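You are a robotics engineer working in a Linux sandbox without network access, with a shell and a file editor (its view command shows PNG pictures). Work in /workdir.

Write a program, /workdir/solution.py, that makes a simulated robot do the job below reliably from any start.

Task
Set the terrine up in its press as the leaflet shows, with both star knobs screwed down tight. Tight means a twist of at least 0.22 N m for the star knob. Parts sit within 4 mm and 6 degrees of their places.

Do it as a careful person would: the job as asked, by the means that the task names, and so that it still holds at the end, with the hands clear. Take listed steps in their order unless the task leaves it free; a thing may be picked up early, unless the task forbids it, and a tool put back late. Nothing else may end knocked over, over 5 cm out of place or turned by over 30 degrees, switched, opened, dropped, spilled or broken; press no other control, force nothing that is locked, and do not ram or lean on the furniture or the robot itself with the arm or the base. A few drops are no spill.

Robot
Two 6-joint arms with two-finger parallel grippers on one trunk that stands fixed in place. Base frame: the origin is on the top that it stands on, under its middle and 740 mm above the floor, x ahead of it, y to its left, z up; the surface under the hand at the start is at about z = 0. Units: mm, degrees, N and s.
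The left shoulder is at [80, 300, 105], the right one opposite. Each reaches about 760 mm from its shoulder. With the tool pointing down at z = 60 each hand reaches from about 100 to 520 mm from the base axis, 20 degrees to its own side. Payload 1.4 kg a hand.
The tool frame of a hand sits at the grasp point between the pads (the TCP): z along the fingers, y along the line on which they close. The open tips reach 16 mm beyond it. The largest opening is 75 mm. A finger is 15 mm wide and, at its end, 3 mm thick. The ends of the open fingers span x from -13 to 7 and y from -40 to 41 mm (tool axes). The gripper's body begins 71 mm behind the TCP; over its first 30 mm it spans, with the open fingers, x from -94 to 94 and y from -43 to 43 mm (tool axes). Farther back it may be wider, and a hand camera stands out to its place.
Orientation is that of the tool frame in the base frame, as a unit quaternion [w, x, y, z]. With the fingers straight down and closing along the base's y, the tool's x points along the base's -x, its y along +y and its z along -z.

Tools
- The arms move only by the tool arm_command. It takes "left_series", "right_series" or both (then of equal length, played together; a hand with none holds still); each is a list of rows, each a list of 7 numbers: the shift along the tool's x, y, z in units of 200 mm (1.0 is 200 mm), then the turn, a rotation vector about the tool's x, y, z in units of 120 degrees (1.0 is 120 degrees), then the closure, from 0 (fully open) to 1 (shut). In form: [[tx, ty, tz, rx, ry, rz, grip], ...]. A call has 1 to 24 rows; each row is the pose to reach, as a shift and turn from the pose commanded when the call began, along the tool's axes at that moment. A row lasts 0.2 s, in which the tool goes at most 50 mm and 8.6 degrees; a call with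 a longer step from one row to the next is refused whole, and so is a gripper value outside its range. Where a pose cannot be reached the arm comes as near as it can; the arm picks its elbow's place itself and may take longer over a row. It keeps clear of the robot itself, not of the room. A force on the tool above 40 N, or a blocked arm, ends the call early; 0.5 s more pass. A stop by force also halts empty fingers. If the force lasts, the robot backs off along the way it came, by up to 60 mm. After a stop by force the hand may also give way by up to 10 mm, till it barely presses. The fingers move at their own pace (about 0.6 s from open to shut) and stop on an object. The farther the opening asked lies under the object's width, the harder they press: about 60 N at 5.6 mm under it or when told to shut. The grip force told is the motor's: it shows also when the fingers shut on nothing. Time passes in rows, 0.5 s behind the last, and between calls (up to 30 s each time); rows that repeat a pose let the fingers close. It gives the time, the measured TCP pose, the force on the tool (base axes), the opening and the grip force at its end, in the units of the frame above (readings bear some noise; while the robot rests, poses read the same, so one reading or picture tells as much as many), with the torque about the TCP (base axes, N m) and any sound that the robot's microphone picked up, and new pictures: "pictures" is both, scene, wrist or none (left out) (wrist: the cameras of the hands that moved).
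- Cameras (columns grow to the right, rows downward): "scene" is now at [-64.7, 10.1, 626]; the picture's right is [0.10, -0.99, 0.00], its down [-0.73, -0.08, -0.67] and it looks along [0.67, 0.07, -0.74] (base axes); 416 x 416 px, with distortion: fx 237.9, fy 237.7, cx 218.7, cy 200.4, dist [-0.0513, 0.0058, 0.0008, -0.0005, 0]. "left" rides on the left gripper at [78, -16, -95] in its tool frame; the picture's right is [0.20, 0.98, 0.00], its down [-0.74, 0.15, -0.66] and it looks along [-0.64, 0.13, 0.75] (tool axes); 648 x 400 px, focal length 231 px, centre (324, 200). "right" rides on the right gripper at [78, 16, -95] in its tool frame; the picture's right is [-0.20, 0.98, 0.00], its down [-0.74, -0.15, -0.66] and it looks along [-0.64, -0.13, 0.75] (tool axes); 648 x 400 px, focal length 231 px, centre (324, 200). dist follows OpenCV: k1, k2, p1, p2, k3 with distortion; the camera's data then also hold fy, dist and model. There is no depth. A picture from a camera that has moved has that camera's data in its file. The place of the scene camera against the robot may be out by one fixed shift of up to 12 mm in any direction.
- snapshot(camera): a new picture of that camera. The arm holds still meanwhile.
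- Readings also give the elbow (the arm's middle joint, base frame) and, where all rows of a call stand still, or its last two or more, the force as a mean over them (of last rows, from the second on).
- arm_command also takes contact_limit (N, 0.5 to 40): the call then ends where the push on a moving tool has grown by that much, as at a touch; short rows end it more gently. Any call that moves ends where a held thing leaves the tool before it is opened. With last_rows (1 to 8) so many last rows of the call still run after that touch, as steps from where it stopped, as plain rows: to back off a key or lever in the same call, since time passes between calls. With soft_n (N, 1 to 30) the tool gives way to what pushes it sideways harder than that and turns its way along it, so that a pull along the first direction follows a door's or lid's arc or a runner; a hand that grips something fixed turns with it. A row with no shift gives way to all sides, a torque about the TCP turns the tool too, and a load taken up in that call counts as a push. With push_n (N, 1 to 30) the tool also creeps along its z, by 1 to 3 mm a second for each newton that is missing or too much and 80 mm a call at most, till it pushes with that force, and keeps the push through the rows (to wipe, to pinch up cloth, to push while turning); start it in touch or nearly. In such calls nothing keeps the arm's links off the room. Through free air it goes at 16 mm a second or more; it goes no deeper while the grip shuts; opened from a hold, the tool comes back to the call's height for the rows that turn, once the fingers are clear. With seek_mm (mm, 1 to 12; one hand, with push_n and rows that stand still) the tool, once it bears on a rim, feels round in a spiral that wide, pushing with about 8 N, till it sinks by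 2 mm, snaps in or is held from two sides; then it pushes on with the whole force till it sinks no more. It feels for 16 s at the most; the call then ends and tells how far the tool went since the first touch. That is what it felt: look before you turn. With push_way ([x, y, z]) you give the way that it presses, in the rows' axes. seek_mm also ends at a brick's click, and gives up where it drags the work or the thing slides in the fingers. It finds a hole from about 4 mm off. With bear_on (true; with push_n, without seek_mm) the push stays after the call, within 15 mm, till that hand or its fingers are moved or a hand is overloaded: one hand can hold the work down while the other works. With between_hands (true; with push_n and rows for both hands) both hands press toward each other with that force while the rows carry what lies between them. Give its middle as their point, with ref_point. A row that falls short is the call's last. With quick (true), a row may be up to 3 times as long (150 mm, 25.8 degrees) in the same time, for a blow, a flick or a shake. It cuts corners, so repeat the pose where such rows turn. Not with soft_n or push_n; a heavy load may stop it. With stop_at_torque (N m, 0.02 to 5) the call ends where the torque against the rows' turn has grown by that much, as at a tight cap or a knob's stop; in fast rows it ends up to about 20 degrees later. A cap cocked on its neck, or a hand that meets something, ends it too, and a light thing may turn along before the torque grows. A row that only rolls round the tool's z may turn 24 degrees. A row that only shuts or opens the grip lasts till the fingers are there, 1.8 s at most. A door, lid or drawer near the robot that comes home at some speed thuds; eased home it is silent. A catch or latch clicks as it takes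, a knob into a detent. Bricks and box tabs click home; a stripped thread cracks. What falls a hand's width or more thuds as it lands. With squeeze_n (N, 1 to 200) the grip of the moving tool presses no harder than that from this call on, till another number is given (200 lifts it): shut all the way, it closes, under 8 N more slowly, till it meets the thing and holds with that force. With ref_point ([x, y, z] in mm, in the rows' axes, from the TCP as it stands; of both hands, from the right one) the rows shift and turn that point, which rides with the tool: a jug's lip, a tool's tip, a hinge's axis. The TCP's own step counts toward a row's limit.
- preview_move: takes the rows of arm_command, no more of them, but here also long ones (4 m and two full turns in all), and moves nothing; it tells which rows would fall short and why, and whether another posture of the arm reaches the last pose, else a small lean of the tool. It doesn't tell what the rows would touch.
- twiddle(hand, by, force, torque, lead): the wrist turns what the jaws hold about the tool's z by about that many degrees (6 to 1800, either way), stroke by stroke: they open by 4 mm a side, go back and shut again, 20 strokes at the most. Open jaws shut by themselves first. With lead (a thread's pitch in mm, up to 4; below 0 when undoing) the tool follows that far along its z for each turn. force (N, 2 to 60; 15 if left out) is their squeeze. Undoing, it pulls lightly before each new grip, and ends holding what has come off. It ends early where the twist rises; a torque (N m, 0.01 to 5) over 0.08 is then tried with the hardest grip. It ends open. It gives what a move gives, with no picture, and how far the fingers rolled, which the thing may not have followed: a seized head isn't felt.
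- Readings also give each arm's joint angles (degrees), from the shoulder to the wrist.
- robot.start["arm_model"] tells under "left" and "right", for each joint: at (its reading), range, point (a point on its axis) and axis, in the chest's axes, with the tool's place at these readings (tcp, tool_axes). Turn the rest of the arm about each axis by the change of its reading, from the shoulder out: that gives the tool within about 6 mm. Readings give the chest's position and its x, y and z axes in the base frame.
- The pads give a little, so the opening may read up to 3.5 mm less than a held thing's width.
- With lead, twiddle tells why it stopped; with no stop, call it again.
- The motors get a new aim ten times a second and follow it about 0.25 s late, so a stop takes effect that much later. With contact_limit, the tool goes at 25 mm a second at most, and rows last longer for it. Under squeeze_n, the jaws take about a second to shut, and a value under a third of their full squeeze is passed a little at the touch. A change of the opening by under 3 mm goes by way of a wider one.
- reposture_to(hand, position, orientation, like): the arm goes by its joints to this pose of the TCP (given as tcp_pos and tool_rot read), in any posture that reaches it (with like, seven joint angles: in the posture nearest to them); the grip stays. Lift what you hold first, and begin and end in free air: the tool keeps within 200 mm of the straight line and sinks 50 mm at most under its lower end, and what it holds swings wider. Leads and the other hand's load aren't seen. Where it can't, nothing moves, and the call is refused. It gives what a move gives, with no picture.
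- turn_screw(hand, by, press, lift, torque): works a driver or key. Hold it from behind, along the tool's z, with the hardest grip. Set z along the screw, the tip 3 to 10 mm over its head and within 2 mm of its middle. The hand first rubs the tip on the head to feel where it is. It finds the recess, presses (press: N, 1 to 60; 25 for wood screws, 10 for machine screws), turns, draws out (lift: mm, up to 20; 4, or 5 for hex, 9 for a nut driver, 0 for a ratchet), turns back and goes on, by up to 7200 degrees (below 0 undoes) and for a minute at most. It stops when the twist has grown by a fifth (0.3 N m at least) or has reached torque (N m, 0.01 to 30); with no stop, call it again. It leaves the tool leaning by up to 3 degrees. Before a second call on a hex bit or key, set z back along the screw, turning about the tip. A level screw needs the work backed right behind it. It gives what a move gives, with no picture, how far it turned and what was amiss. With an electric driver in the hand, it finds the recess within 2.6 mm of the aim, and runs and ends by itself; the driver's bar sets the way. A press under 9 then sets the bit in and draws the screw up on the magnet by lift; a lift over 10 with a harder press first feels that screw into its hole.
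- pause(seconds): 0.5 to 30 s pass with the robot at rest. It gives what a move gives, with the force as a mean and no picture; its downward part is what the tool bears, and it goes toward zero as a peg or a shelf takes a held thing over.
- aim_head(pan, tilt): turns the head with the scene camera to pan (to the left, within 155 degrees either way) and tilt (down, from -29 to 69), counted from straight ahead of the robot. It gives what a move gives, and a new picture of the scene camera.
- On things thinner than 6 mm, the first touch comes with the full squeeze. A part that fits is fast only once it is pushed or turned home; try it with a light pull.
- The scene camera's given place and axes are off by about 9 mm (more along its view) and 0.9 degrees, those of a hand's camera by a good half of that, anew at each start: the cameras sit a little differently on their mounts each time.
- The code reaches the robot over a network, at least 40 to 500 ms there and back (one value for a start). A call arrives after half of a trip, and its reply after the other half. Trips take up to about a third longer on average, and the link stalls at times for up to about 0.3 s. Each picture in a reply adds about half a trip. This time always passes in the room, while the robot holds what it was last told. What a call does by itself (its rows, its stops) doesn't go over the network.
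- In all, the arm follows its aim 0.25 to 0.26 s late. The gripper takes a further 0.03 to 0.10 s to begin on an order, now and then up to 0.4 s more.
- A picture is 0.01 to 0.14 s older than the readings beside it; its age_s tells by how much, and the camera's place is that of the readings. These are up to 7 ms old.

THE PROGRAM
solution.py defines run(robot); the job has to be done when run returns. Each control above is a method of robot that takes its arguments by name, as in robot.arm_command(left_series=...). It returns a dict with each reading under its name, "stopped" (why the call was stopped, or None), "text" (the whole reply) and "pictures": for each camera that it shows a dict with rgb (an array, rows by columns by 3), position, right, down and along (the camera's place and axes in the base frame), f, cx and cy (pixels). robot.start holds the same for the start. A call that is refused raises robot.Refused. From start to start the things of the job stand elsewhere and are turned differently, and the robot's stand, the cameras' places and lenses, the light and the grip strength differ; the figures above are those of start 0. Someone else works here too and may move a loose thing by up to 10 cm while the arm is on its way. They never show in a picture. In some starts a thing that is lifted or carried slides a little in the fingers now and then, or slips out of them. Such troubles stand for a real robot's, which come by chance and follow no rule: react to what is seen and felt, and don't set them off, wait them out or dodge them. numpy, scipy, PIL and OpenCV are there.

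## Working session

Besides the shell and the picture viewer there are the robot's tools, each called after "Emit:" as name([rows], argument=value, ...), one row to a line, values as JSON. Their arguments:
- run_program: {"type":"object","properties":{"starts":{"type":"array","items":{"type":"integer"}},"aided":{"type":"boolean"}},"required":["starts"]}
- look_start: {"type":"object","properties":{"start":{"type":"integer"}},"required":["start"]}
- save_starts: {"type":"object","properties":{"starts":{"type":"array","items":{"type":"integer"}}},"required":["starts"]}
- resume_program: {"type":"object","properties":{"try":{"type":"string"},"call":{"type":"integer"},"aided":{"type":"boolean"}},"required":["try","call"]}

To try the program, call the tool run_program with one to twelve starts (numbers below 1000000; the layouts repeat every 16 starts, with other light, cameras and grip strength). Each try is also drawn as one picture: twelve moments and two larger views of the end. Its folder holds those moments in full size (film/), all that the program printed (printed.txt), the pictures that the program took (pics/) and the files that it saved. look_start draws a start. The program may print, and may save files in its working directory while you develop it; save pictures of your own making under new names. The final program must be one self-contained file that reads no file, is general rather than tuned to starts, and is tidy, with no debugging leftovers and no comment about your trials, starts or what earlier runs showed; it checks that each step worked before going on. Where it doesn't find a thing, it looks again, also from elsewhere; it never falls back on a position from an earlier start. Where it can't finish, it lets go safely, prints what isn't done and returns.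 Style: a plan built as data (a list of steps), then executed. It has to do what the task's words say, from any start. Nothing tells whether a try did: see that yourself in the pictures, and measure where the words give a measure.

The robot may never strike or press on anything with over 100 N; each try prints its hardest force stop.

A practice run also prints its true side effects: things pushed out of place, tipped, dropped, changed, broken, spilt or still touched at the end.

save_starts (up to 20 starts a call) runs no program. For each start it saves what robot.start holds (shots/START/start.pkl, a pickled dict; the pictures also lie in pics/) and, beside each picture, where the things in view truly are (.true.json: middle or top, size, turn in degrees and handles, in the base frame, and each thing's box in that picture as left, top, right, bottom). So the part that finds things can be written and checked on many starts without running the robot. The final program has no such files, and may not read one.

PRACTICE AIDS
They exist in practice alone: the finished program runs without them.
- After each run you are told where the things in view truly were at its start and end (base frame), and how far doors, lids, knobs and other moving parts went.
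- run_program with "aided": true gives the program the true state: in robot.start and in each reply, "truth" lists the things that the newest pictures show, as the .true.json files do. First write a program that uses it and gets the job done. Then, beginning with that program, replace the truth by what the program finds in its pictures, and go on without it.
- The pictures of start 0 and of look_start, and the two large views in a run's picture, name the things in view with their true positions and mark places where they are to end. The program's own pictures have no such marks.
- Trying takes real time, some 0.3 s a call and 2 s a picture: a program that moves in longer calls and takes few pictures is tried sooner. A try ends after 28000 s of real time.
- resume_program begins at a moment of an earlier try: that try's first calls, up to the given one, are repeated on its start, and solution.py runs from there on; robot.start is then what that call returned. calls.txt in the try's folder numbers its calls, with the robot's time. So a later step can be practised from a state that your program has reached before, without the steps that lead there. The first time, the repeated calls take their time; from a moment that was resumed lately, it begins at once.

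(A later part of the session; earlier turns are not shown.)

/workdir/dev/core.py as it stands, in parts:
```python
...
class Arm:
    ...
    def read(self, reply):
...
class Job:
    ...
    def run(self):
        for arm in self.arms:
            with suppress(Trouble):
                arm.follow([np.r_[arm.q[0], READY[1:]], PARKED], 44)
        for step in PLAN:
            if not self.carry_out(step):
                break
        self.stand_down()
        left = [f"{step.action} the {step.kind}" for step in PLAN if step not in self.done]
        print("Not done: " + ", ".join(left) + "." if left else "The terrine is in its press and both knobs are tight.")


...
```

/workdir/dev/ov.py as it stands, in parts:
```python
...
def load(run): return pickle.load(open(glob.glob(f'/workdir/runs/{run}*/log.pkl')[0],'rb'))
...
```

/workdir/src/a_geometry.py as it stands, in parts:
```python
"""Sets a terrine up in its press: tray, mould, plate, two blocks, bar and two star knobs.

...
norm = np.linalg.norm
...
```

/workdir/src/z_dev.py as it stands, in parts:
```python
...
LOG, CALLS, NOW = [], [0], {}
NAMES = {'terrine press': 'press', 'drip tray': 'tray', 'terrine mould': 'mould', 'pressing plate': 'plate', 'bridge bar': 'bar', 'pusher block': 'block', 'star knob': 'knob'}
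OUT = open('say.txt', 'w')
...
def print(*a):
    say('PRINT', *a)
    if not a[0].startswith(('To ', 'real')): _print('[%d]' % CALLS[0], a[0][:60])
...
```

```bash
cd /workdir; cat > dev/last.py <<'EOF'
import sys,glob,cv2,numpy as np
tiles=[]
for d in sys.argv[2:]:
    fs=sorted(f for f in glob.glob(f'/workdir/runs/{d}/pics/*.png') if 'scene' not in f)
    im=cv2.imread(fs[-2]);im=cv2.resize(im,(486,300));cv2.putText(im,d[4:],(5,20),0,0.6,(0,255,255),2);tiles.append(im)
while len(tiles)%3: tiles.append(tiles[0]*0)
cv2.imwrite(sys.argv[1],np.vstack([np.hstack(tiles[i:i+3]) for i in range(0,len(tiles),3)]))
EOF
./py dev/last.py /workdir/v/last26.png $(for i in $(seq 96 107); do echo 026_start$i; done); ls runs/026_start96/pics | grep png | tr '\n' ' '
```

```text
000_left.png 000_right.png 000_scene.png 007_scene.png 008_scene.png 009_scene.png 013_left.png 014_left.png 017_left.png 020_left.png 023_left.png 026_left.png 028_left.png 039_scene.png 040_scene.png 041_scene.png 046_left.png 048_left.png 054_left.png 057_left.png 059_left.png 066_left.png 069_left.png 071_left.png 079_left.png 082_left.png 083_left.png 092_left.png 100_right.png 101_right.png 104_right.png 106_right.png 109_right.png 113_right.png 115_right.png 123_right.png 126_right.png 129_right.png 137_right.png 149_right.png 152_right.png 154_right.png 159_right.png 161_right.png 164_right.png 170_right.png 172_right.png 175_right.png 180_right.png 182_right.png 184_right.png 193_right.png 195_right.png 197_right.png 205_right.png 208_right.png 210_right.png 219_right.png 221_right.png 223_right.png 229_right.png 231_right.png 233_right.png 244_right.png 246_right.png 248_right.png 334_left.png 336_left.png 343_left.png 345_left.png 347_left.png 358_left.png 360_left.png 362_left.png 
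```

View /workdir/v/last26.png

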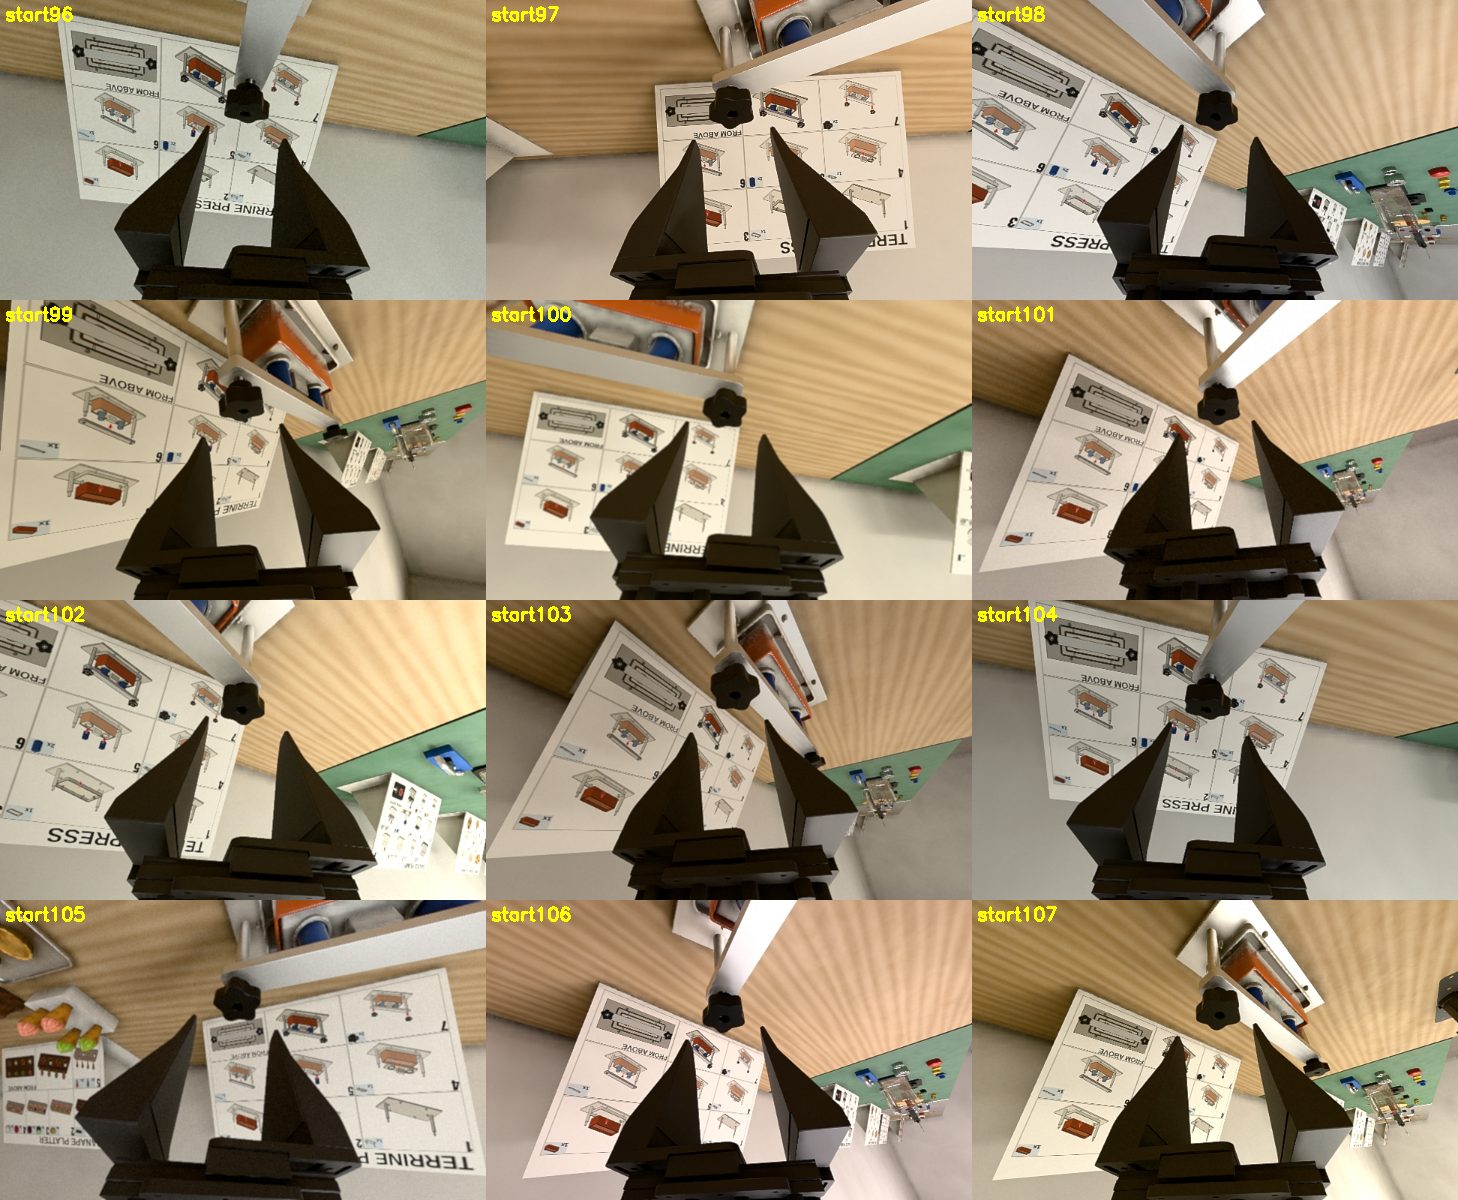

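```bash
cd /workdir; python3 - <<'EOF'
import cv2,numpy as np
d='/workdir/runs/026_start96/pics/'
T=[]
for f in ['184_right','205_right','210_right','233_right','244_right','336_left']:
    im=cv2.imread(d+f+'.png');cv2.putText(im,f,(5,20),0,0.6,(0,255,255),2);T.append(im)
cv2.imwrite('/workdir/v/b96.png',np.vstack([np.hstack(T[i:i+2]) for i in (0,2,4)]))
EOF
grep -n "class\|def \|truth" src/z_dev.py | head -30
```

```text
9:def say(*a): _print('[%d]' % CALLS[0], *[round(float(x), 2) if isinstance(x, float) else x for x in a], file=OUT, flush=True)
10:def print(*a):
13:class Spy:
14:    def __init__(s, r): s.r = r; s.start = r.start; s.Refused = r.Refused; s.truth = r.start.get('truth')
15:    def __getattr__(s, n):
16:        def f(**k):
19:            if o.get('pictures'): s.truth = o.get('truth')
24:def wrap(cls, name, after):
26:    def new(s, *a, **k):
30:def cmd(s, aims, **k):
43:def chosen(s, c, t, th, *a): say('CHOOSE', th.kind, c.cost, c.arm and (c.arm.name, c.grip[:4], untwist(inv(DOWN) @ c.reach)[3:]), '%.1fs' % t)
47:def examine(s, knob):
53:        T = [t for t in s.head.robot.truth or [] if 'knob' in t['name']]; c = knob.middle[:3, 3]; t = min(T, key=lambda t: norm(c - t['centre']), default=None)
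60:def obs(s, eye, picture, thing, others=(), *a, **k):
62:    tr = [t for t in (eye.robot.truth or []) if NAMES.get(t['name']) == thing.kind]; p = thing.place(); c = put(p, np.array([[0, 0, getattr(thing.shape, 'height', 0) / 2]]))[0]
66:    if thing.kind != 'fingers': LOG.append(dict(kind='obs', n=CALLS[0], h=getattr(eye, 'name', 'head'), thing=thing.kind, held=thing.held, data=picture.data, wood=eye.wood, covered=np.packbits(picture.covered), seen=S.seen, spread=S.spread, others=[(o.kind, S.seen @ inv(p) @ o.place()) for o in others], riders=[(o.kind, o.pose) for o in thing.riders], fit=f and tuple(f), ok=bool(r), truth=eye.robot.truth, w=getattr(eye, 'width', 0), place=p, err=eye.errors.copy(), camera=eye.camera(picture)))
69:wrap(Head, 'snap', lambda s, p, t, *a: LOG.append(dict(kind='scene', n=CALLS[0], data=p.data, wood=s.wood, truth=s.robot.truth, q=[arm.q for arm in NOW['job'].arms], aim=a)))
71:def adopt(s, thing, finds, least):
77:def run(robot):
```

View /workdir/v/b96.png

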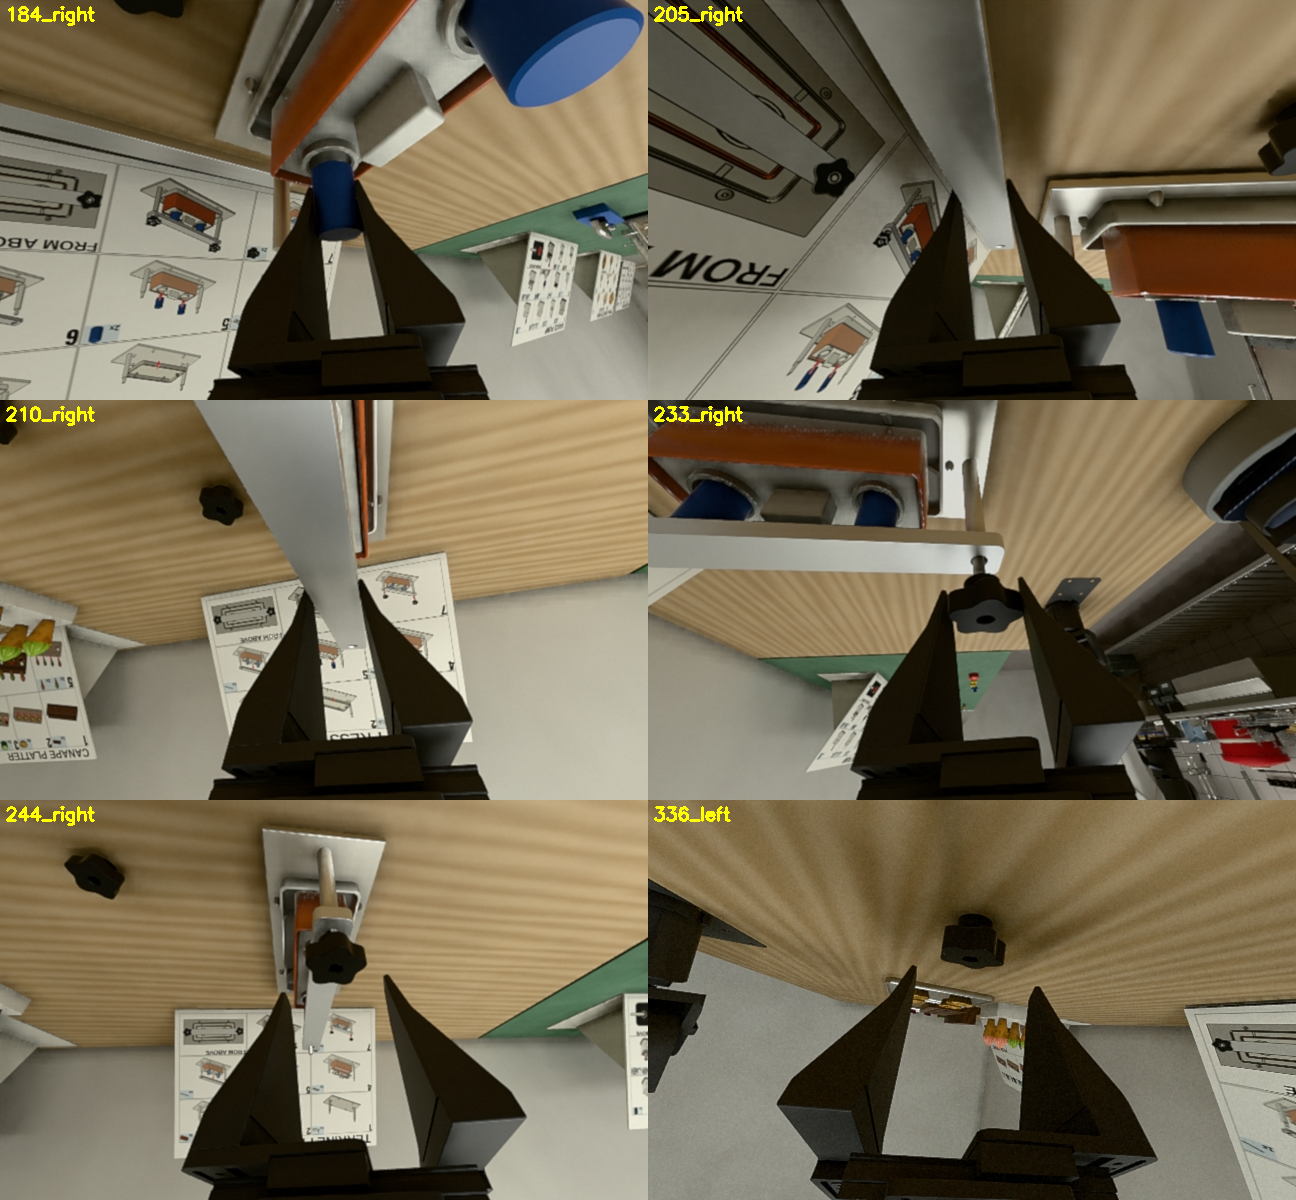

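```bash
cd /workdir; cat > dev/off.py <<'EOF'
import re,sys,numpy as np
# reads pasted end lists: name x y z yaw
def report(tag,T):
    P=[t for t in T if t[0]=='press'][0];a=np.radians(P[4]);R=np.array([[np.cos(a),np.sin(a)],[-np.sin(a),np.cos(a)]]);out=[]
    for n,x,y,z,yaw in T:
        if n=='press': continue
        u,v=R@(np.array([x,y])-P[1:3]);u-=np.sign(u)*{'block':48,'knob':118.1}.get(n,0)
        dz=z-{'tray':21,'mould':45,'plate':78,'block':90,'bar':116,'knob':134}[n];dy=0 if n in('block','knob') else (yaw-P[4]+90)%180-90
        out.append((n,u,v,dz,dy))
    return out
if __name__=='__main__':
  for line in open(sys.argv[1]):
    tag,rest=line.split(':');T=[(w[0],*map(float,w[1:])) for w in map(str.split,rest.split(';'))]
    o=report(tag,T);w=max(o,key=lambda r:np.hypot(r[1],r[2]))
    print(tag,' '.join('%s %.1f'%(r[0],np.linalg.norm(r[1:4])) for r in o),'| worst %s (%.1f,%.1f)'%w[:3],'yaw',max(abs(r[4]) for r in o))
EOF
cat > dev/end26.txt <<'EOF'
96:press 380 17 67 -2;tray 380 17 21 178;mould 379 17 45 178;plate 378 17 78 178;bar 379 17 116 178;knob 262 22 134 0;knob 498 13 134 0
97:press 459 -220 67 -70;tray 459 -220 21 -70;mould 460 -219 45 -70;plate 460 -220 78 110;bar 459 -219 116 110;block 475 -264 90 0;block 442 -175 90 0;knob 500 -330 134 0;knob 418 -109 134 0
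98:press 364 39 67 -95;tray 364 38 21 -96;mould 365 37 45 -95;plate 364 38 78 84;bar 364 40 116 85;block 359 -10 90 0;block 368 85 90 0;knob 375 156 134 0;knob 353 -79 134 0
99:press 490 87 67 92;tray 490 87 21 -88;mould 491 88 45 92;plate 490 88 78 92;bar 490 87 116 -88;block 490 40 90 0;block 487 136 90 0;knob 485 205 134 0;knob 495 -31 134 0
100:press 393 -66 67 -91;tray 393 -67 21 89;mould 393 -65 45 89;plate 392 -67 78 -91;bar 393 -67 116 89;block 391 -115 90 0;block 394 -20 90 0;knob 391 -184 134 0;knob 395 52 134 0
101:press 297 -34 67 -171;tray 296 -34 21 9;mould 294 -33 45 8;plate 295 -33 78 9;bar 296 -34 116 9;block 248 -41 90 0;block 342 -25 90 0;knob 180 -52 134 0;knob 414 -16 134 0
102:press 352 148 67 -106;tray 352 147 21 -106;mould 353 147 45 74;plate 352 147 78 -106;bar 353 147 116 -106;block 365 194 90 0;block 339 100 90 0;knob 320 35 134 0;knob 384 262 134 0
103:press 457 21 67 90;tray 458 20 21 90;mould 458 20 45 -90;plate 457 19 78 -90;bar 457 21 116 90;block 456 68 90 0;block 456 -29 90 0;knob 458 139 134 0;knob 457 -97 134 0
104:press 404 103 67 163;tray 404 102 21 163;mould 403 104 45 163;plate 402 103 78 -18;bar 403 103 116 -17;block 357 117 90 0;block 448 88 90 0;knob 291 138 134 0;knob 517 69 134 0
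105:press 313 117 67 -88;tray 313 117 21 -88;mould 314 116 45 -88;plate 313 117 78 -88;bar 313 116 116 -88;block 311 166 90 0;block 313 69 90 0;knob 310 235 134 0;knob 317 -1 134 0
106:press 295 -148 67 -162;tray 294 -149 21 18;mould 294 -150 45 -162;plate 293 -150 78 18;bar 295 -149 116 -162;block 339 -135 90 0;block 248 -164 90 0;knob 183 -185 134 0;knob 407 -112 134 0
107:press 321 -58 67 -90;tray 320 -59 21 -89;mould 321 -59 45 -89;plate 322 -59 78 91;bar 321 -57 116 90;block 320 -11 90 0;block 321 -107 90 0;knob 322 -176 134 0;knob 320 60 134 0
EOF
python3 dev/off.py dev/end26.txt; ls runs | cut -d_ -f1 | uniq -c | tr '\n' ' '; cat > dev/off2.py <<'EOF'
from ov import *
from off import report
NAMES = {'terrine press': 'press', 'drip tray': 'tray', 'terrine mould': 'mould', 'pressing plate': 'plate', 'bridge bar': 'bar', 'pusher block': 'block', 'star knob': 'knob'}
import collections
A=collections.defaultdict(list);shown=0
for d in sorted(glob.glob('/workdir/runs/01[6-9]*/')+glob.glob('/workdir/runs/02[0-5]*/')):
    if not os.path.exists(d+'log.pkl') or 'both knobs are tight' not in open(d+'printed.txt').read(): continue
    L=pickle.load(open(d+'log.pkl','rb'))
    O=[e for e in L if e['kind']=='obs' and e.get('truth')]
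    best={}
    nbar=max([e['n'] for e in O if e['thing']=='bar'],default=None)
    for e in O:
        if e['n']<nbar-12: continue
        T=[(NAMES[t['name']],*t['centre'],t['yaw']) for t in e['truth'] if t['name'] in NAMES]
        if not shown: print(T[:2]);shown=1
        if not any(t[0]=='press' for t in T): continue
        for r in report('',T):
            if np.linalg.norm(r[1:4])<12 and r[0] not in('bar','knob'): best[r[0],r[0]=='block' and len([k for k in best if k[0]=='block'])%2]=r
    for r in best.values(): A[r[0]].append((np.hypot(r[1],r[2]),r[1],r[2],d.split('/')[-2]))
for k,v in A.items():
    v.sort(reverse=True);print(k,len(v),'rms u %.2f v %.2f'%tuple(np.sqrt(np.mean([x[i]**2 for x in v])) for i in (1,2)),[(round(x[0],1),x[3]) for x in v[:6]])
EOF
./py dev/off2.py | cut -c1-400
```

```text
96 tray 0.0 mould 1.0 plate 2.0 bar 1.0 knob 0.9 knob 0.1 | worst plate (-2.0,-0.1) yaw 0.0
97 tray 0.0 mould 1.4 plate 1.0 bar 1.0 block 1.2 block 0.6 knob 1.2 knob 0.6 | worst mould (-0.6,1.3) yaw 0.0
98 tray 1.0 mould 2.2 plate 1.0 bar 1.0 block 1.4 block 1.8 knob 1.0 knob 0.8 | worst mould (1.9,1.2) yaw 1.0
99 tray 0.0 mould 1.4 plate 1.0 bar 0.0 block 1.9 block 1.7 knob 0.9 knob 0.9 | worst block (1.0,1.6) yaw 0.0
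100 tray 1.0 mould 1.0 plate 1.4 bar 1.0 block 1.5 block 2.0 knob 0.1 knob 0.1 | worst block (2.0,0.2) yaw 0.0
101 tray 1.0 mould 3.2 plate 2.2 bar 1.0 block 1.7 block 2.8 knob 0.6 knob 0.6 | worst mould (2.8,-1.5) yaw 1.0
102 tray 1.0 mould 1.4 plate 1.0 bar 1.4 block 0.3 block 1.9 knob 0.8 knob 0.7 | worst block (1.7,0.7) yaw 0.0
103 tray 1.4 mould 1.4 plate 2.0 bar 0.0 block 1.4 block 2.2 knob 1.0 knob 0.1 | worst block (-2.0,1.0) yaw 0.0
104 tray 1.0 mould 1.4 plate 2.0 bar 1.0 block 1.1 block 2.1 knob 0.5 knob 0.5 | worst block (1.5,1.5) yaw 1.0
105 tray 0.0 mould 1.4 plate 0.0 bar 1.0 block 1.1 block 1.7 knob 1.1 knob 0.1 | worst block (-0.0,-1.7) yaw 0.0
106 tray 1.4 mould 2.2 plate 2.8 bar 1.0 block 2.5 block 1.8 knob 0.6 knob 0.6 | worst plate (2.5,1.3) yaw 0.0
107 tray 1.4 mould 1.0 plate 1.4 bar 1.0 block 1.4 block 1.0 knob 1.0 knob 1.0 | worst tray (1.0,-1.0) yaw 1.0
      1 002       1 003       1 004       1 005       1 006       3 007       4 008       2 009       1 010       1 011       1 012       1 013       4 014      12 015      12 016      12 018       1 019      12 020      12 021       2 022      12 023      12 024      12 025      12 026 [('press', 380.0, 17.0, 67.0, -2.0), ('tray', 380.0, 16.0, 21.0, 178.0)]
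tray 53 rms u 0.87 v 0.76 [(np.float64(2.2), '020_start60'), (np.float64(2.2), '024_start58'), (np.float64(2.0), '021_start75'), (np.float64(2.0), '021_start87'), (np.float64(1.4), '018_start57'), (np.float64(1.4), '021_start80')]
mould 53 rms u 1.20 v 1.08 [(np.float64(3.2), '020_start66'), (np.float64(3.2), '024_start57'), (np.float64(3.2), '024_start58'), (np.float64(3.0), '024_start61'), (np.float64(2.8), '023_start63'), (np.float64(2.2), '025_start201')]
plate 53 rms u 1.20 v 1.27 [(np.float64(4.1), '024_start58'), (np.float64(4.1), '024_start57'), (np.float64(3.6), '023_start58'), (np.float64(3.2), '025_start201'), (np.float64(3.2), '024_start52'), (np.float64(2.8), '018_start57')]
block 106 rms u 1.43 v 1.62 [(np.float64(4.5), '024_start58'), (np.float64(4.4), '024_start57'), (np.float64(4.4), '024_start57'), (np.float64(4.0), '024_start52'), (np.float64(3.9), '021_start78'), (np.float64(3.9), '021_start78')]
```

```bash
cd /workdir; cat src/z_dev.py | sed -n 20,82p | cut -c1-260; grep -n "OBS\|CHOOSE\|sink\|SINK" runs/021_start78/say.txt | sed -n 1,90p | cut -c1-170
```

```text
            odd = [l for l in o['text'].split('\n') if l and not l.startswith(('left_', 'right_', 'chest', 'head', 'time', 'left joints allow', 'right joints allow'))]
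            if o.get('stopped') or (odd and n == 'arm_command'): say('   REPLY:', o.get('stopped'), odd)
            return o
        return f
def wrap(cls, name, after):
    old = getattr(cls, name)
    def new(s, *a, **k):
        t0 = time.process_time(); r = old(s, *a, **k); after(s, r, time.process_time() - t0, *a, **k); return r
    setattr(cls, name, new)
_cmd = Arm.command
def cmd(s, aims, **k):
    q0, a0 = s.q, s.aim
    try: _cmd(s, aims, **k)
    finally:
        who = [f.name for f in traceback.extract_stack(limit=7)[:-1] if f.name not in ('new', 'follow', 'trace')][-3:]
        f, tq, d = s.reply[s.name + '_wrist_force'], s.reply[s.name + '_wrist_torque'], NOW.get('descent')
        LOG.append(dict(kind='move', n=CALLS[0], h=s.name, who=who, q0=q0, a0=a0, aims=np.array(aims), q=s.q, sag=s.bend, load=s.load and (s.load.kind, s.load.pose), w=s.width, f=f, tq=tq, err=s.errors.copy()))
        if d and s is d.arm and s.load is d.thing and 'travel' not in who: say('      mv', '.'.join(who), untwist(d.offset()), 'F', f, 'w', s.width)
        elif 'tighten' in who: say('      mv', '.'.join(who), s.place()[:3, 3], 'yaw %.1f' % yaw_of(s.place() @ turn(Z, 90)), 'F', f, 'T', tq, 'w', s.width, s.reply[s.name + '_gripper_force'])
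Arm.command = cmd
wrap(Descent, '__init__', lambda s, *a: NOW.update(descent=s))
wrap(Descent, 'step_aside', lambda s, *a: say('   ASIDE', untwist(s.aside)))
wrap(Job, 'sits_well', lambda s, r, t, th, step: say('   SEAT', th.kind, r, th.pose[:3, 3], 'yaw %.1f tilt %.1f' % (yaw_of(th.pose), tilt_of(th.pose))))
def chosen(s, c, t, th, *a): say('CHOOSE', th.kind, c.cost, c.arm and (c.arm.name, c.grip[:4], untwist(inv(DOWN) @ c.reach)[3:]), '%.1fs' % t)
wrap(Planner, 'choose', chosen); wrap(Planner, 'turning', chosen); wrap(Planner, 'rolling', chosen)
wrap(Planner, 'resting_place', lambda s, r, t, arm: say('REST', r[:3, 3], 'tilt', tilt_of(r), 'tool', tilt_of(r @ inv(arm.load.pose) @ DOWN)))
_examine = Job.examine
def examine(s, knob):
    global say
    old, said = say, []; n = len(LOG); say = lambda *a: said.append(a) if a[0] == '   obs' and a[2] == 'knob' else old(*a)
    try: _examine(s, knob)
    finally:
        say = old; LOG[n:] = [e for e in LOG[n:] if e['kind'] != 'obs' or e['thing'] != 'knob']; sup = [float(a[4][1:5]) if a[4] else 0 for a in said]
        T = [t for t in s.head.robot.truth or [] if 'knob' in t['name']]; c = knob.middle[:3, 3]; t = min(T, key=lambda t: norm(c - t['centre']), default=None)
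        say('EXAMINE', c, 'tilt %.0f' % tilt_of(knob.place()), 'true', t and (t['centre'], t['tilt']), np.reshape(sup, (len(KNOB_RESTS), -1)).mean(1).round(2).tolist() if sup and len(sup) % len(KNOB_RESTS) == 0 else '')
Job.examine = examine
wrap(Planner, 'relay', lambda s, r, t, *a: say('RELAY', r[0], r[1] is not None and (r[1][:2, 3], round(yaw_of(r[1]))), '%.1fs' % t))
FITS = []
wrap(Sighting, 'fit', lambda s, f, t: FITS.append((s, f)))
_obs = Belief.observe
def obs(s, eye, picture, thing, others=(), *a, **k):
    t0 = time.process_time(); FITS.clear(); r = _obs(s, eye, picture, thing, others, *a, **k); S, f = FITS[0]
    tr = [t for t in (eye.robot.truth or []) if NAMES.get(t['name']) == thing.kind]; p = thing.place(); c = put(p, np.array([[0, 0, getattr(thing.shape, 'height', 0) / 2]]))[0]
    t = min(tr, key=lambda t: norm(c - t['centre']), default=None)
    say('   obs', getattr(eye, 'name', 'head'), thing.kind + '*' * thing.held, {True: 'OK', False: 'FAIL', None: 'none'}[r], f and ('s%.2f l%d' % (f.support, f.length)), f and f.offset, *[('alone' if thing.riders and S_.shape is thing.shape else 'wide') + ' s%
        'at', c, *(['err', c - t['centre'], 'yaw %.1f' % ((yaw_of(p) - t['yaw'] + 180 / getattr(thing.part, 'turns', 2)) % (360 / getattr(thing.part, 'turns', 2)) - 180 / getattr(thing.part, 'turns', 2)), 'tilt', t['tilt']] if t else []))
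    if thing.kind != 'fingers': LOG.append(dict(kind='obs', n=CALLS[0], h=getattr(eye, 'name', 'head'), thing=thing.kind, held=thing.held, data=picture.data, wood=eye.wood, covered=np.packbits(picture.covered), seen=S.seen, spread=S.spread, others=[(o.kind, S.
    return r
Belief.observe = obs
wrap(Head, 'snap', lambda s, p, t, *a: LOG.append(dict(kind='scene', n=CALLS[0], data=p.data, wood=s.wood, truth=s.robot.truth, q=[arm.q for arm in NOW['job'].arms], aim=a)))
_adopt = Finder.adopt
def adopt(s, thing, finds, least):
    finds = sorted(finds, key=lambda f: -f.merit); r = _adopt(s, thing, finds, least)
    say('ADOPT', thing.kind, least, r and (thing.place()[:3, 3], round(yaw_of(thing.place())), round(tilt_of(thing.place()))), *['%.2f%s' % (f.merit, f.pose[:3, 3].round().astype(int)) for f in finds[:5]])
    return r
Finder.adopt = adopt
wrap(Arm, 'snap', lambda s, p, t: LOG.append(dict(kind='wrist', n=CALLS[0], h=s.name, data=p.data, wood=s.wood, covered=np.packbits(p.covered), camera=s.camera(p))))
def run(robot):
    t0 = time.time()
    try:
        NOW['job'] = job = Job(Spy(robot)); job.run()
    finally:
        print('real %.0f cpu %.0f' % (time.time() - t0, time.process_time())); pickle.dump(LOG, open('log.pkl', 'wb'))
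96:[19] CHOOSE tray 14.41 ('left', (0, -41.25, 5.5, 0), array([  -9.4,   -0. , -179.8])) 0.1s
106:[35]       mv insert.sinks.glide [-0.5 -0.2  0.5  0.   0.1 -0.2] F [0.7, -0.4, 0.2] w 2.2
107:[36]       mv insert.sinks.glide [-0.1  0.5 -1.3 -0.1  0.1  0.1] F [-0.3, 0.2, 3.9] w 2.2
112:[40] CHOOSE mould 11.83 ('left', (0, 0, 28, 0), array([  -9.4,   -0. , -179.8])) 0.2s
127:[58]       mv insert.sinks.glide [-1.6  0.3  5.3  0.1  0.3 -0.2] F [-3.7, 2.8, -5.3] w 55.8
128:[59]       mv insert.sinks.glide [-1.7  1.8 -0.9  0.5  0.7 -0. ] F [1.0, -0.7, 6.2] w 55.8
134:[63] CHOOSE plate 13.7 ('left', (0, 0, 14, 0), array([ -28.2,   -0. , -177.8])) 0.1s
164:[72] CHOOSE plate 19.66 ('left', (0, 0, 14, 0), array([ -28.2,   -0. , -177.8])) 0.1s
175:[88]       mv insert.sinks.glide [ 0.7  0.2  8.3  0.1 -0.4 -0. ] F [0.0, 1.5, -1.1] w 13.2
176:[89]       mv insert.sinks.glide [-0.4  0.4  0.6  0.1  0.2  0.1] F [0.0, -0.5, 1.2] w 13.2
177:[90]       mv insert.sinks.glide [-1.3 -0.1 -0.3 -0.1  0.5 -0.2] F [2.4, -2.2, 5.3] w 13.2
220:[110] CHOOSE block 11.33 ('left', (0, 0, 14, 0), array([ -18.8,  -10.9, -118.8])) 0.1s
221:[110] CHOOSE block 14.77 ('right', (0, 0, 14, 0), array([ 25.8,  -3.4, 163.1])) 0.1s
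234:[126]       mv insert.sinks.glide [-0.5 -0.5 -0.  -0.1  0.  -0.1] F [2.5, -0.3, 0.5] w 23.5
235:[127]       mv insert.sinks.glide [-0.2  0.9 -1.3  0.   0.   0.1] F [0.1, -0.2, 3.6] w 23.5
241:[131] CHOOSE block 16.66 ('right', (0, 0, 14, 0), array([ 28.2, -11.7, 132.6])) 0.1s
285:[161]       mv insert.sinks.glide [ 0.1  1.3  0.5  0.2 -0.  -0.1] F [4.3, 4.6, 0.8] w 23.5
286:[162]       mv insert.sinks.glide [ 1.1 -0.1 -2.3  0.2 -0.1  0. ] F [1.3, 2.8, 1.1] w 23.5
292:[166] CHOOSE bar 19.13 ('right', (0, 0, 1, 0), array([  28.2,    0. , -177.8])) 0.0s
306:[188]       mv insert.sinks.glide [ 0.9  1.9 19.5  0.6 -0.3 -0.2] F [3.6, 5.3, 1.4] w 27.5
307:[189]       mv insert.sinks.glide [ 1.6  1.8 14.1  1.5 -1.3  0.1] F [1.6, 5.0, 2.7] w 27.5
308:[190]       mv insert.sinks.glide [ 1.6  0.7  4.6  0.6 -0.7  0.1] F [-2.2, -3.9, 3.5] w 27.5
309:[192]       mv insert.sinks.wiggle [ 0.7  1.1  4.9  0.6 -0.9 -0. ] F [-2.5, -4.9, 1.3] w 27.5
321:[202]       mv insert.sinks.glide [-0.4  1.6 16.7  0.2  0.  -0.1] F [3.1, 4.6, -1.6] w 27.5
322:[203]       mv insert.sinks.glide [ 3.4  0.6  9.   1.  -0.9 -0.3] F [-0.3, 1.5, -0.2] w 27.5
323:[204]       mv insert.sinks.glide [-0.2  2.   6.8  1.1 -0.6  0.1] F [-0.9, -3.8, 4.2] w 27.5
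324:[206]       mv insert.sinks.wiggle [ 0.7  1.5  6.8  0.7 -1.1 -0. ] F [-1.1, -3.9, 1.8] w 27.5
336:[216]       mv insert.sinks.glide [ 1.1  1.3 15.2 -0.   0.   0.2] F [2.9, 5.6, 1.0] w 27.5
337:[217]       mv insert.sinks.glide [ 2.4  1.5 11.2  0.8 -1.3  0.1] F [2.8, 4.8, 1.8] w 27.5
338:[218]       mv insert.sinks.glide [ 2.   0.5  5.2  0.7 -0.8  0.1] F [0.3, 1.4, 6.3] w 27.5
339:[220]       mv insert.sinks.wiggle [ 0.2  1.4  5.2  0.7 -1.   0.2] F [-3.0, -8.1, -0.4] w 27.5
351:[230]       mv insert.sinks.glide [ 1.   1.3 15.1 -0.1 -0.1 -0.2] F [3.8, 6.6, 1.2] w 27.5
352:[231]       mv insert.sinks.glide [ 0.8  1.8  5.7  0.9 -0.4 -0.3] F [2.7, 5.9, 2.0] w 27.5
353:[232]       mv insert.sinks.glide [ 1.2  1.   3.2  0.9 -0.1 -0.4] F [0.4, 2.4, 7.0] w 27.5
358:[236] CHOOSE knob 13.6 ('right', (2, 0, 7, 270), array([ 25.4,  -4. , 160.2])) 0.0s
359:[236] CHOOSE knob 14.89 ('right', (2, 0, 7, 270), array([ 25.4,  -4. , 160.2])) 0.1s
380:[266] CHOOSE knob 7.06 ('right', (2, 0, 7, 270), array([ 14.1, -14.1,  89.2])) 0.0s
455:[341] CHOOSE knob 23.87 ('left', (2, 0, 7, 270), array([ -32.8,  -16.7, -122.6])) 0.0s
473:[369] CHOOSE knob 9.38 ('left', (2, 0, 7, 270), array([ 25.4,  -4. , 160.2])) 0.0s
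551:[448] CHOOSE knob 11.22 ('left', (2, 0, 7, 270), array([  2.8, -17.9,  17.9])) 0.0s
```

```bash
cd /workdir; cat > dev/off3.py <<'EOF'
from ov import *
from off import report
import re,collections
NAMES = {'terrine press': 'press', 'drip tray': 'tray', 'terrine mould': 'mould', 'pressing plate': 'plate', 'bridge bar': 'bar', 'pusher block': 'block', 'star knob': 'knob'}
rows=[]
num=lambda s:np.array([float(x) for x in re.findall(r'-?\d+\.?\d*',s)])
for d in sorted(glob.glob('/workdir/runs/01[8-9]*/')+glob.glob('/workdir/runs/02[0-5]*/')):
    if not os.path.exists(d+'log.pkl') or not os.path.exists(d+'say.txt'): continue
    L=pickle.load(open(d+'log.pkl','rb'))
    O=[e for e in L if e['kind']=='obs' and e.get('truth')]
    if not O: continue
    pre=[]
    seats=[]
    for l in open(d+'say.txt'):
        m=re.match(r'\[(\d+)\] +mv (\S+) \[([^\]]*)\]',l)
        if m and ('insert' in m[2] or 'release' in m[2] or 'relax' in m[2]): pre.append((m[2],num(m[3])[:3]))
        m=re.match(r'\[(\d+)\] +SEAT (\w+) (\w+) \[([^\]]*)\]',l)
        if m and m[3]=='True': seats.append((int(m[1]),m[2],num(m[4]),pre[-4:]));pre=[]
    if not seats: continue
    nend=max([e['n'] for e in O if e['thing']=='bar'],default=O[-1]['n'])
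    def true(n,kind,p):
        for e in O:
            if e['n']<n: continue
            P=[x for x in O if x['thing']=='press' and x['n']<=e['n']][-1]['place']
            T=[(NAMES[t['name']],*t['centre'],t['yaw']) for t in e['truth'] if t['name'] in NAMES]
            pr=[t for t in T if t[0]=='press']
            if not pr: continue
            a=np.radians(pr[0][4]);sg=np.sign(P[0,0]*np.cos(a)+P[1,0]*np.sin(a));R=sg*np.array([[np.cos(a),np.sin(a)],[-np.sin(a),np.cos(a)]])
            for t in T:
                uv=R@(np.array(t[1:3])-pr[0][1:3])
                if t[0]==kind and norm(uv-p[:2])<10: return uv
    for n,kind,p,pre in seats:
        x=np.array([np.sign(p[0])*48*(kind=='block'),0]);a,b=true(n,kind,p),true(nend,kind,p)
        if a is not None: rows.append((d.split('/')[-2],kind,p[:2]-x,a-x,None if b is None else b-x,pre))
pickle.dump(rows,open('/workdir/dev/off3.pkl','wb'))
EOF
./py dev/off3.py; cat > dev/off4.py <<'EOF'
from ov import *
rows=pickle.load(open('/workdir/dev/off3.pkl','rb'))
rms=lambda a:np.sqrt(np.mean(np.square(a),0)).round(2)
for k in ('tray','mould','plate','block','bar'):
    R=[r for r in rows if r[1]==k]
    print(k,len(R),'believed',rms([r[2] for r in R]),'true',rms([r[3] for r in R]),'diff',rms([r[3]-r[2] for r in R]),'final',rms([r[4] for r in R if r[4] is not None]),'moved later',rms([r[4]-r[3] for r in R if r[4] is not None]),'last mv',rms([[p for w,p in r[5] if 'sinks' in w][-1][:2] for r in R if any('sinks' in w for w,p in r[5])]))
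for d in ('024_start57','024_start58','024_start52','021_start78','023_start58','020_start66','025_start201'):
    print(d)
    for r in rows:
        if r[0]==d and r[1]!='bar': print('   ',r[1],'bel',r[2].round(1),'true',r[3].round(1),'final',None if r[4] is None else r[4].round(1),[(w.split('.')[-2][:5],p.tolist()) for w,p in r[5]])
EOF
./py dev/off4.py | cut -c1-260
```

```text
tray 69 believed [1.11 0.92] true [1.05 0.84] diff [1.88 0.63] final [1.25 0.96] moved later [0.93 0.75] last mv [0.89 1.15]
mould 66 believed [0.96 1.03] true [1.24 0.85] diff [1.51 0.8 ] final [1.46 1.02] moved later [1.03 0.82] last mv [0.88 0.9 ]
plate 63 believed [1.27 1.19] true [1.4  1.02] diff [1.1  0.56] final [1.25 1.26] moved later [1.18 1.28] last mv [1.04 0.64]
block 121 believed [0.96 1.11] true [1.38 1.43] diff [1.2  1.05] final [1.42 1.6 ] moved later [0.97 1.01] last mv [0.78 0.86]
bar 46 believed [0.92 0.43] true [0.7  0.39] diff [1.14 0.38] final [0.7  0.39] moved later [0. 0.] last mv [0.98 0.54]
024_start57
    tray bel [-2.1 -1.1] true [ 1. -1.] final [-0. -1.] [('settl', [0.0, 0.9, 12.7]), ('sinks', [-0.7, -1.1, 4.2]), ('sinks', [-1.5, -2.3, -0.0]), ('relea', [-1.7, -1.5, 0.9])]
    mould bel [-0.8  0.8] true [1. 1.] final [ 0.9 -3. ] [('sinks', [0.3, -1.1, 7.6]), ('sinks', [-0.8, 0.1, 2.9]), ('sinks', [0.6, -0.4, 1.6]), ('relea', [0.0, 0.1, 2.4])]
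    plate bel [ 1.1 -0.7] true [ 1. -0.] final [-1.1 -4. ] [('sinks', [1.5, -0.8, 6.2]), ('sinks', [0.4, -1.0, 1.4]), ('sinks', [1.3, 0.8, 1.1]), ('relea', [1.2, 0.4, 1.3])]
    block bel [-0.1 -2.3] true [-0.2 -4.3] final [-1.2 -4.3] [('settl', [-0.1, 0.1, 11.3]), ('sinks', [-0.1, -0.4, 0.1]), ('sinks', [-1.1, -0.3, -1.6]), ('relea', [-1.3, 0.1, -1.2])]
    block bel [ 0.2 -1.9] true [-1.1 -3.6] final [ 0.9 -2.7] [('settl', [-0.1, -0.2, 10.3]), ('sinks', [0.1, 0.4, 0.2]), ('sinks', [0.9, -0.9, -0.6]), ('relea', [0.7, -0.7, -0.0])]
024_start58
    tray bel [0.5 0.5] true [-0.3 -1. ] final [ 0.3 -2.2] [('settl', [0.1, -0.5, 12.7]), ('sinks', [0.5, 0.2, -1.0]), ('sinks', [-0.4, 0.4, -1.8]), ('relea', [-0.1, 0.3, -1.3])]
    mould bel [-0.2 -1. ] true [-0.6 -1.9] final [ 0.  -3.2] [('sinks', [-0.8, 0.3, 7.7]), ('sinks', [-0.2, 0.0, 2.9]), ('sinks', [0.6, -1.0, 1.9]), ('relea', [0.4, -0.8, 2.5])]
    plate bel [ 1.1 -0.5] true [-0.3 -1. ] final [ 0.7 -4.4] [('sinks', [-0.3, -0.1, 8.2]), ('sinks', [-0.2, -0.2, 1.6]), ('sinks', [-0.2, 0.5, 0.7]), ('relea', [-0.2, 0.2, 0.9])]
    block bel [-1.3 -3.2] true [-1.6 -3.9] final [ 0.3 -4.5] [('settl', [-0.1, 0.6, 11.5]), ('sinks', [-0.9, -0.8, -0.6]), ('sinks', [-1.1, 0.1, -0.7]), ('relea', [-1.1, 0.1, -0.6])]
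    block bel [-0.5 -3.2] true [-0.5 -2.8] final [-1.8 -3.4] [('settl', [-0.3, -0.0, 9.7]), ('sinks', [0.3, -0.8, 0.5]), ('sinks', [-0.3, 0.2, -0.6]), ('relea', [-0.1, -0.5, -0.6])]
024_start52
    tray bel [0.9 0.9] true [-1.  1.] final [-0.  1.] [('sinks', [-3.2, -1.4, 8.2]), ('sinks', [0.0, -1.1, 3.0]), ('sinks', [0.6, 0.3, 0.2]), ('relea', [1.0, -0.2, 0.2])]
    mould bel [1.2 1.6] true [-2.  2.] final [-1.  2.] [('sinks', [-0.6, 0.7, 8.2]), ('sinks', [0.1, 0.5, 1.7]), ('sinks', [-0.8, 0.5, -0.2]), ('relea', [-0.9, 0.8, 0.4])]
    plate bel [-0.   2.1] true [-1.  2.] final [0.9 3. ] [('sinks', [0.2, 0.2, 7.3]), ('sinks', [-0.7, -0.7, 2.9]), ('sinks', [0.2, 0.8, 1.0]), ('relea', [0.1, 0.5, 1.3])]
    block bel [ 0.3 -0.5] true [-0.   0.2] final [0.9 3.2] [('settl', [-0.4, 0.1, 11.1]), ('sinks', [0.9, -1.3, 2.9]), ('sinks', [0.2, -2.0, 2.5]), ('relea', [0.7, -2.3, 2.9])]
    block bel [0.8 2.6] true [0.9 3.9] final [-0.   1.8] [('settl', [-0.4, -0.3, 10.7]), ('sinks', [0.7, 0.7, 0.7]), ('sinks', [0.2, 0.1, 0.2]), ('relea', [0.7, 0.3, 0.8])]
021_start78
    tray bel [ 1.7 -0.8] true [ 0.1 -1. ] final [ 0.1 -1. ] [('settl', [0.2, 0.3, 12.0]), ('sinks', [-0.5, -0.2, 0.5]), ('sinks', [-0.1, 0.5, -1.3]), ('relea', [-0.2, 0.3, -0.9])]
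    mould bel [-0.6  0.9] true [-1.  -0.1] final [-1.1  0.9] [('settl', [0.4, 0.3, 20.0]), ('sinks', [-1.6, 0.3, 5.3]), ('sinks', [-1.7, 1.8, -0.9]), ('relea', [-1.8, 1.5, -0.5])]
    plate bel [-0.8 -0.2] true [-2.  -0.1] final [-2.   0.9] [('sinks', [0.7, 0.2, 8.3]), ('sinks', [-0.4, 0.4, 0.6]), ('sinks', [-1.3, -0.1, -0.3]), ('relea', [-1.0, -0.1, 0.1])]
    block bel [-0.7  0.4] true [-3.1  1.3] final [-3.2  2.3] [('settl', [0.2, 0.3, 10.3]), ('sinks', [-0.5, -0.5, -0.0]), ('sinks', [-0.2, 0.9, -1.3]), ('relea', [-0.1, 0.7, -1.0])]
    block bel [-0.3  1.2] true [-3.9 -1.7] final [-2.9 -0.6] [('settl', [0.5, 0.4, 11.5]), ('sinks', [0.1, 1.3, 0.5]), ('sinks', [1.1, -0.1, -2.3]), ('relea', [0.7, 0.2, -2.4])]
    knob bel [117.9   0.1] true [118.2   0.2] final [113.5  -6.1] [('bites', [2.9, 0.8, -0.6]), ('inser', [1.8, -1.0, -1.1]), ('bites', [1.3, -2.7, -0.5]), ('relea', [1.4, -2.6, -0.5])]
023_start58
    tray bel [ 0.5 -0. ] true [-0.3 -1. ] final [-0.3 -1. ] [('settl', [0.3, 0.9, 11.8]), ('sinks', [0.1, -0.2, 1.1]), ('sinks', [-0.2, 0.1, -1.7]), ('relea', [0.0, 0.0, -0.7])]
    mould bel [ 0.7 -1.2] true [-1.3 -0.6] final [-1.3 -0.6] [('sinks', [-0.7, 0.3, 7.7]), ('sinks', [0.2, 0.6, 3.6]), ('sinks', [0.5, 0.7, 1.8]), ('relea', [-0.1, 0.3, 2.3])]
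    plate bel [-0.2 -1.2] true [-2.5 -1.3] final [-2.8 -2.2] [('settl', [0.0, 0.2, 19.3]), ('sinks', [-0.0, -1.5, 5.8]), ('sinks', [-0.5, 0.2, -0.1]), ('relea', [-0.5, -0.7, -0.0])]
    block bel [-1.6  0.2] true [-1.6 -0.7] final [-2.  -1.6] [('settl', [-0.3, 0.2, 11.1]), ('sinks', [-0.0, 0.2, 0.1]), ('sinks', [-0.4, 0.3, -0.4]), ('relea', [-0.5, 0.5, -0.2])]
    block bel [-1.1 -1.7] true [-2.4 -2.2] final [-2.4 -2.2] [('settl', [0.1, -0.4, 10.0]), ('sinks', [-0.2, 0.6, -0.7]), ('sinks', [0.0, -0.8, -0.9]), ('relea', [0.2, -0.5, -0.7])]
020_start66
    tray bel [2.  1.4] true [-1.1  0.9] final [-1.1  0.9] [('sinks', [-0.3, 0.1, 7.2]), ('sinks', [1.1, 0.2, 4.0]), ('sinks', [1.8, 2.9, -1.9]), ('relea', [3.0, 2.0, -1.2])]
    mould bel [1.  0.6] true [-2.  -0.2] final [-2.  -0.2] [('sinks', [-1.1, -1.1, 9.4]), ('sinks', [0.4, 0.5, 1.7]), ('sinks', [-0.0, 0.3, -0.0]), ('relea', [-0.1, 0.6, 0.3])]
    plate bel [ 0.1 -1.2] true [-0.9 -1.1] final [-2.  -0.2] [('sinks', [-0.4, 0.1, 6.5]), ('sinks', [-0.7, -0.8, 1.6]), ('sinks', [-0.0, 0.6, 1.1]), ('relea', [-0.6, 0.0, 1.0])]
    block bel [-0.3 -0.4] true [-1.2 -0.3] final [-1.2 -0.3] [('settl', [-0.5, 0.3, 10.7]), ('sinks', [0.1, 0.7, 0.3]), ('sinks', [-0.5, 0.0, -0.8]), ('relea', [-0.4, -0.2, -0.2])]
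    block bel [-0.5 -0.6] true [-2.9  0.9] final [-2.9  0.9] [('settl', [0.1, 0.1, 12.5]), ('sinks', [0.3, -0.1, 0.4]), ('sinks', [-0.7, -0.4, -1.2]), ('relea', [-0.7, -0.5, -1.3])]
025_start201
    tray bel [-1.1 -0.9] true [ 1. -0.] final [ 1. -0.] [('settl', [0.4, 0.2, 13.1]), ('sinks', [-1.6, -0.2, 3.8]), ('sinks', [-0.3, -1.8, -0.6]), ('relea', [-1.5, -1.5, -0.2])]
    mould bel [0.4 1.5] true [2.  0.9] final [2.  0.9] [('sinks', [-0.4, 0.4, 7.6]), ('sinks', [0.3, 0.2, 1.3]), ('sinks', [0.7, -0.5, 0.1]), ('relea', [0.6, -0.3, 0.8])]
    plate bel [0.9 1.1] true [3.  0.9] final [3.  0.9] [('settl', [3.0, 1.2, 20.7]), ('sinks', [1.2, -0.7, 5.1]), ('sinks', [3.3, 0.6, 1.1]), ('relea', [3.2, 0.5, 1.0])]
    block bel [1.4 0.5] true [3.  0.6] final [2.  0.6] [('settl', [0.2, 0.3, 10.5]), ('sinks', [0.2, -0.1, 0.9]), ('sinks', [0.9, 1.0, -0.5]), ('relea', [0.5, 0.7, -0.6])]
    block bel [1.4 1.3] true [2.1 1.3] final [2.1 1.3] [('settl', [0.2, 0.7, 11.9]), ('sinks', [-0.4, -0.5, 0.2]), ('sinks', [0.8, 0.8, -0.4]), ('relea', [0.7, 1.3, 0.3])]
```

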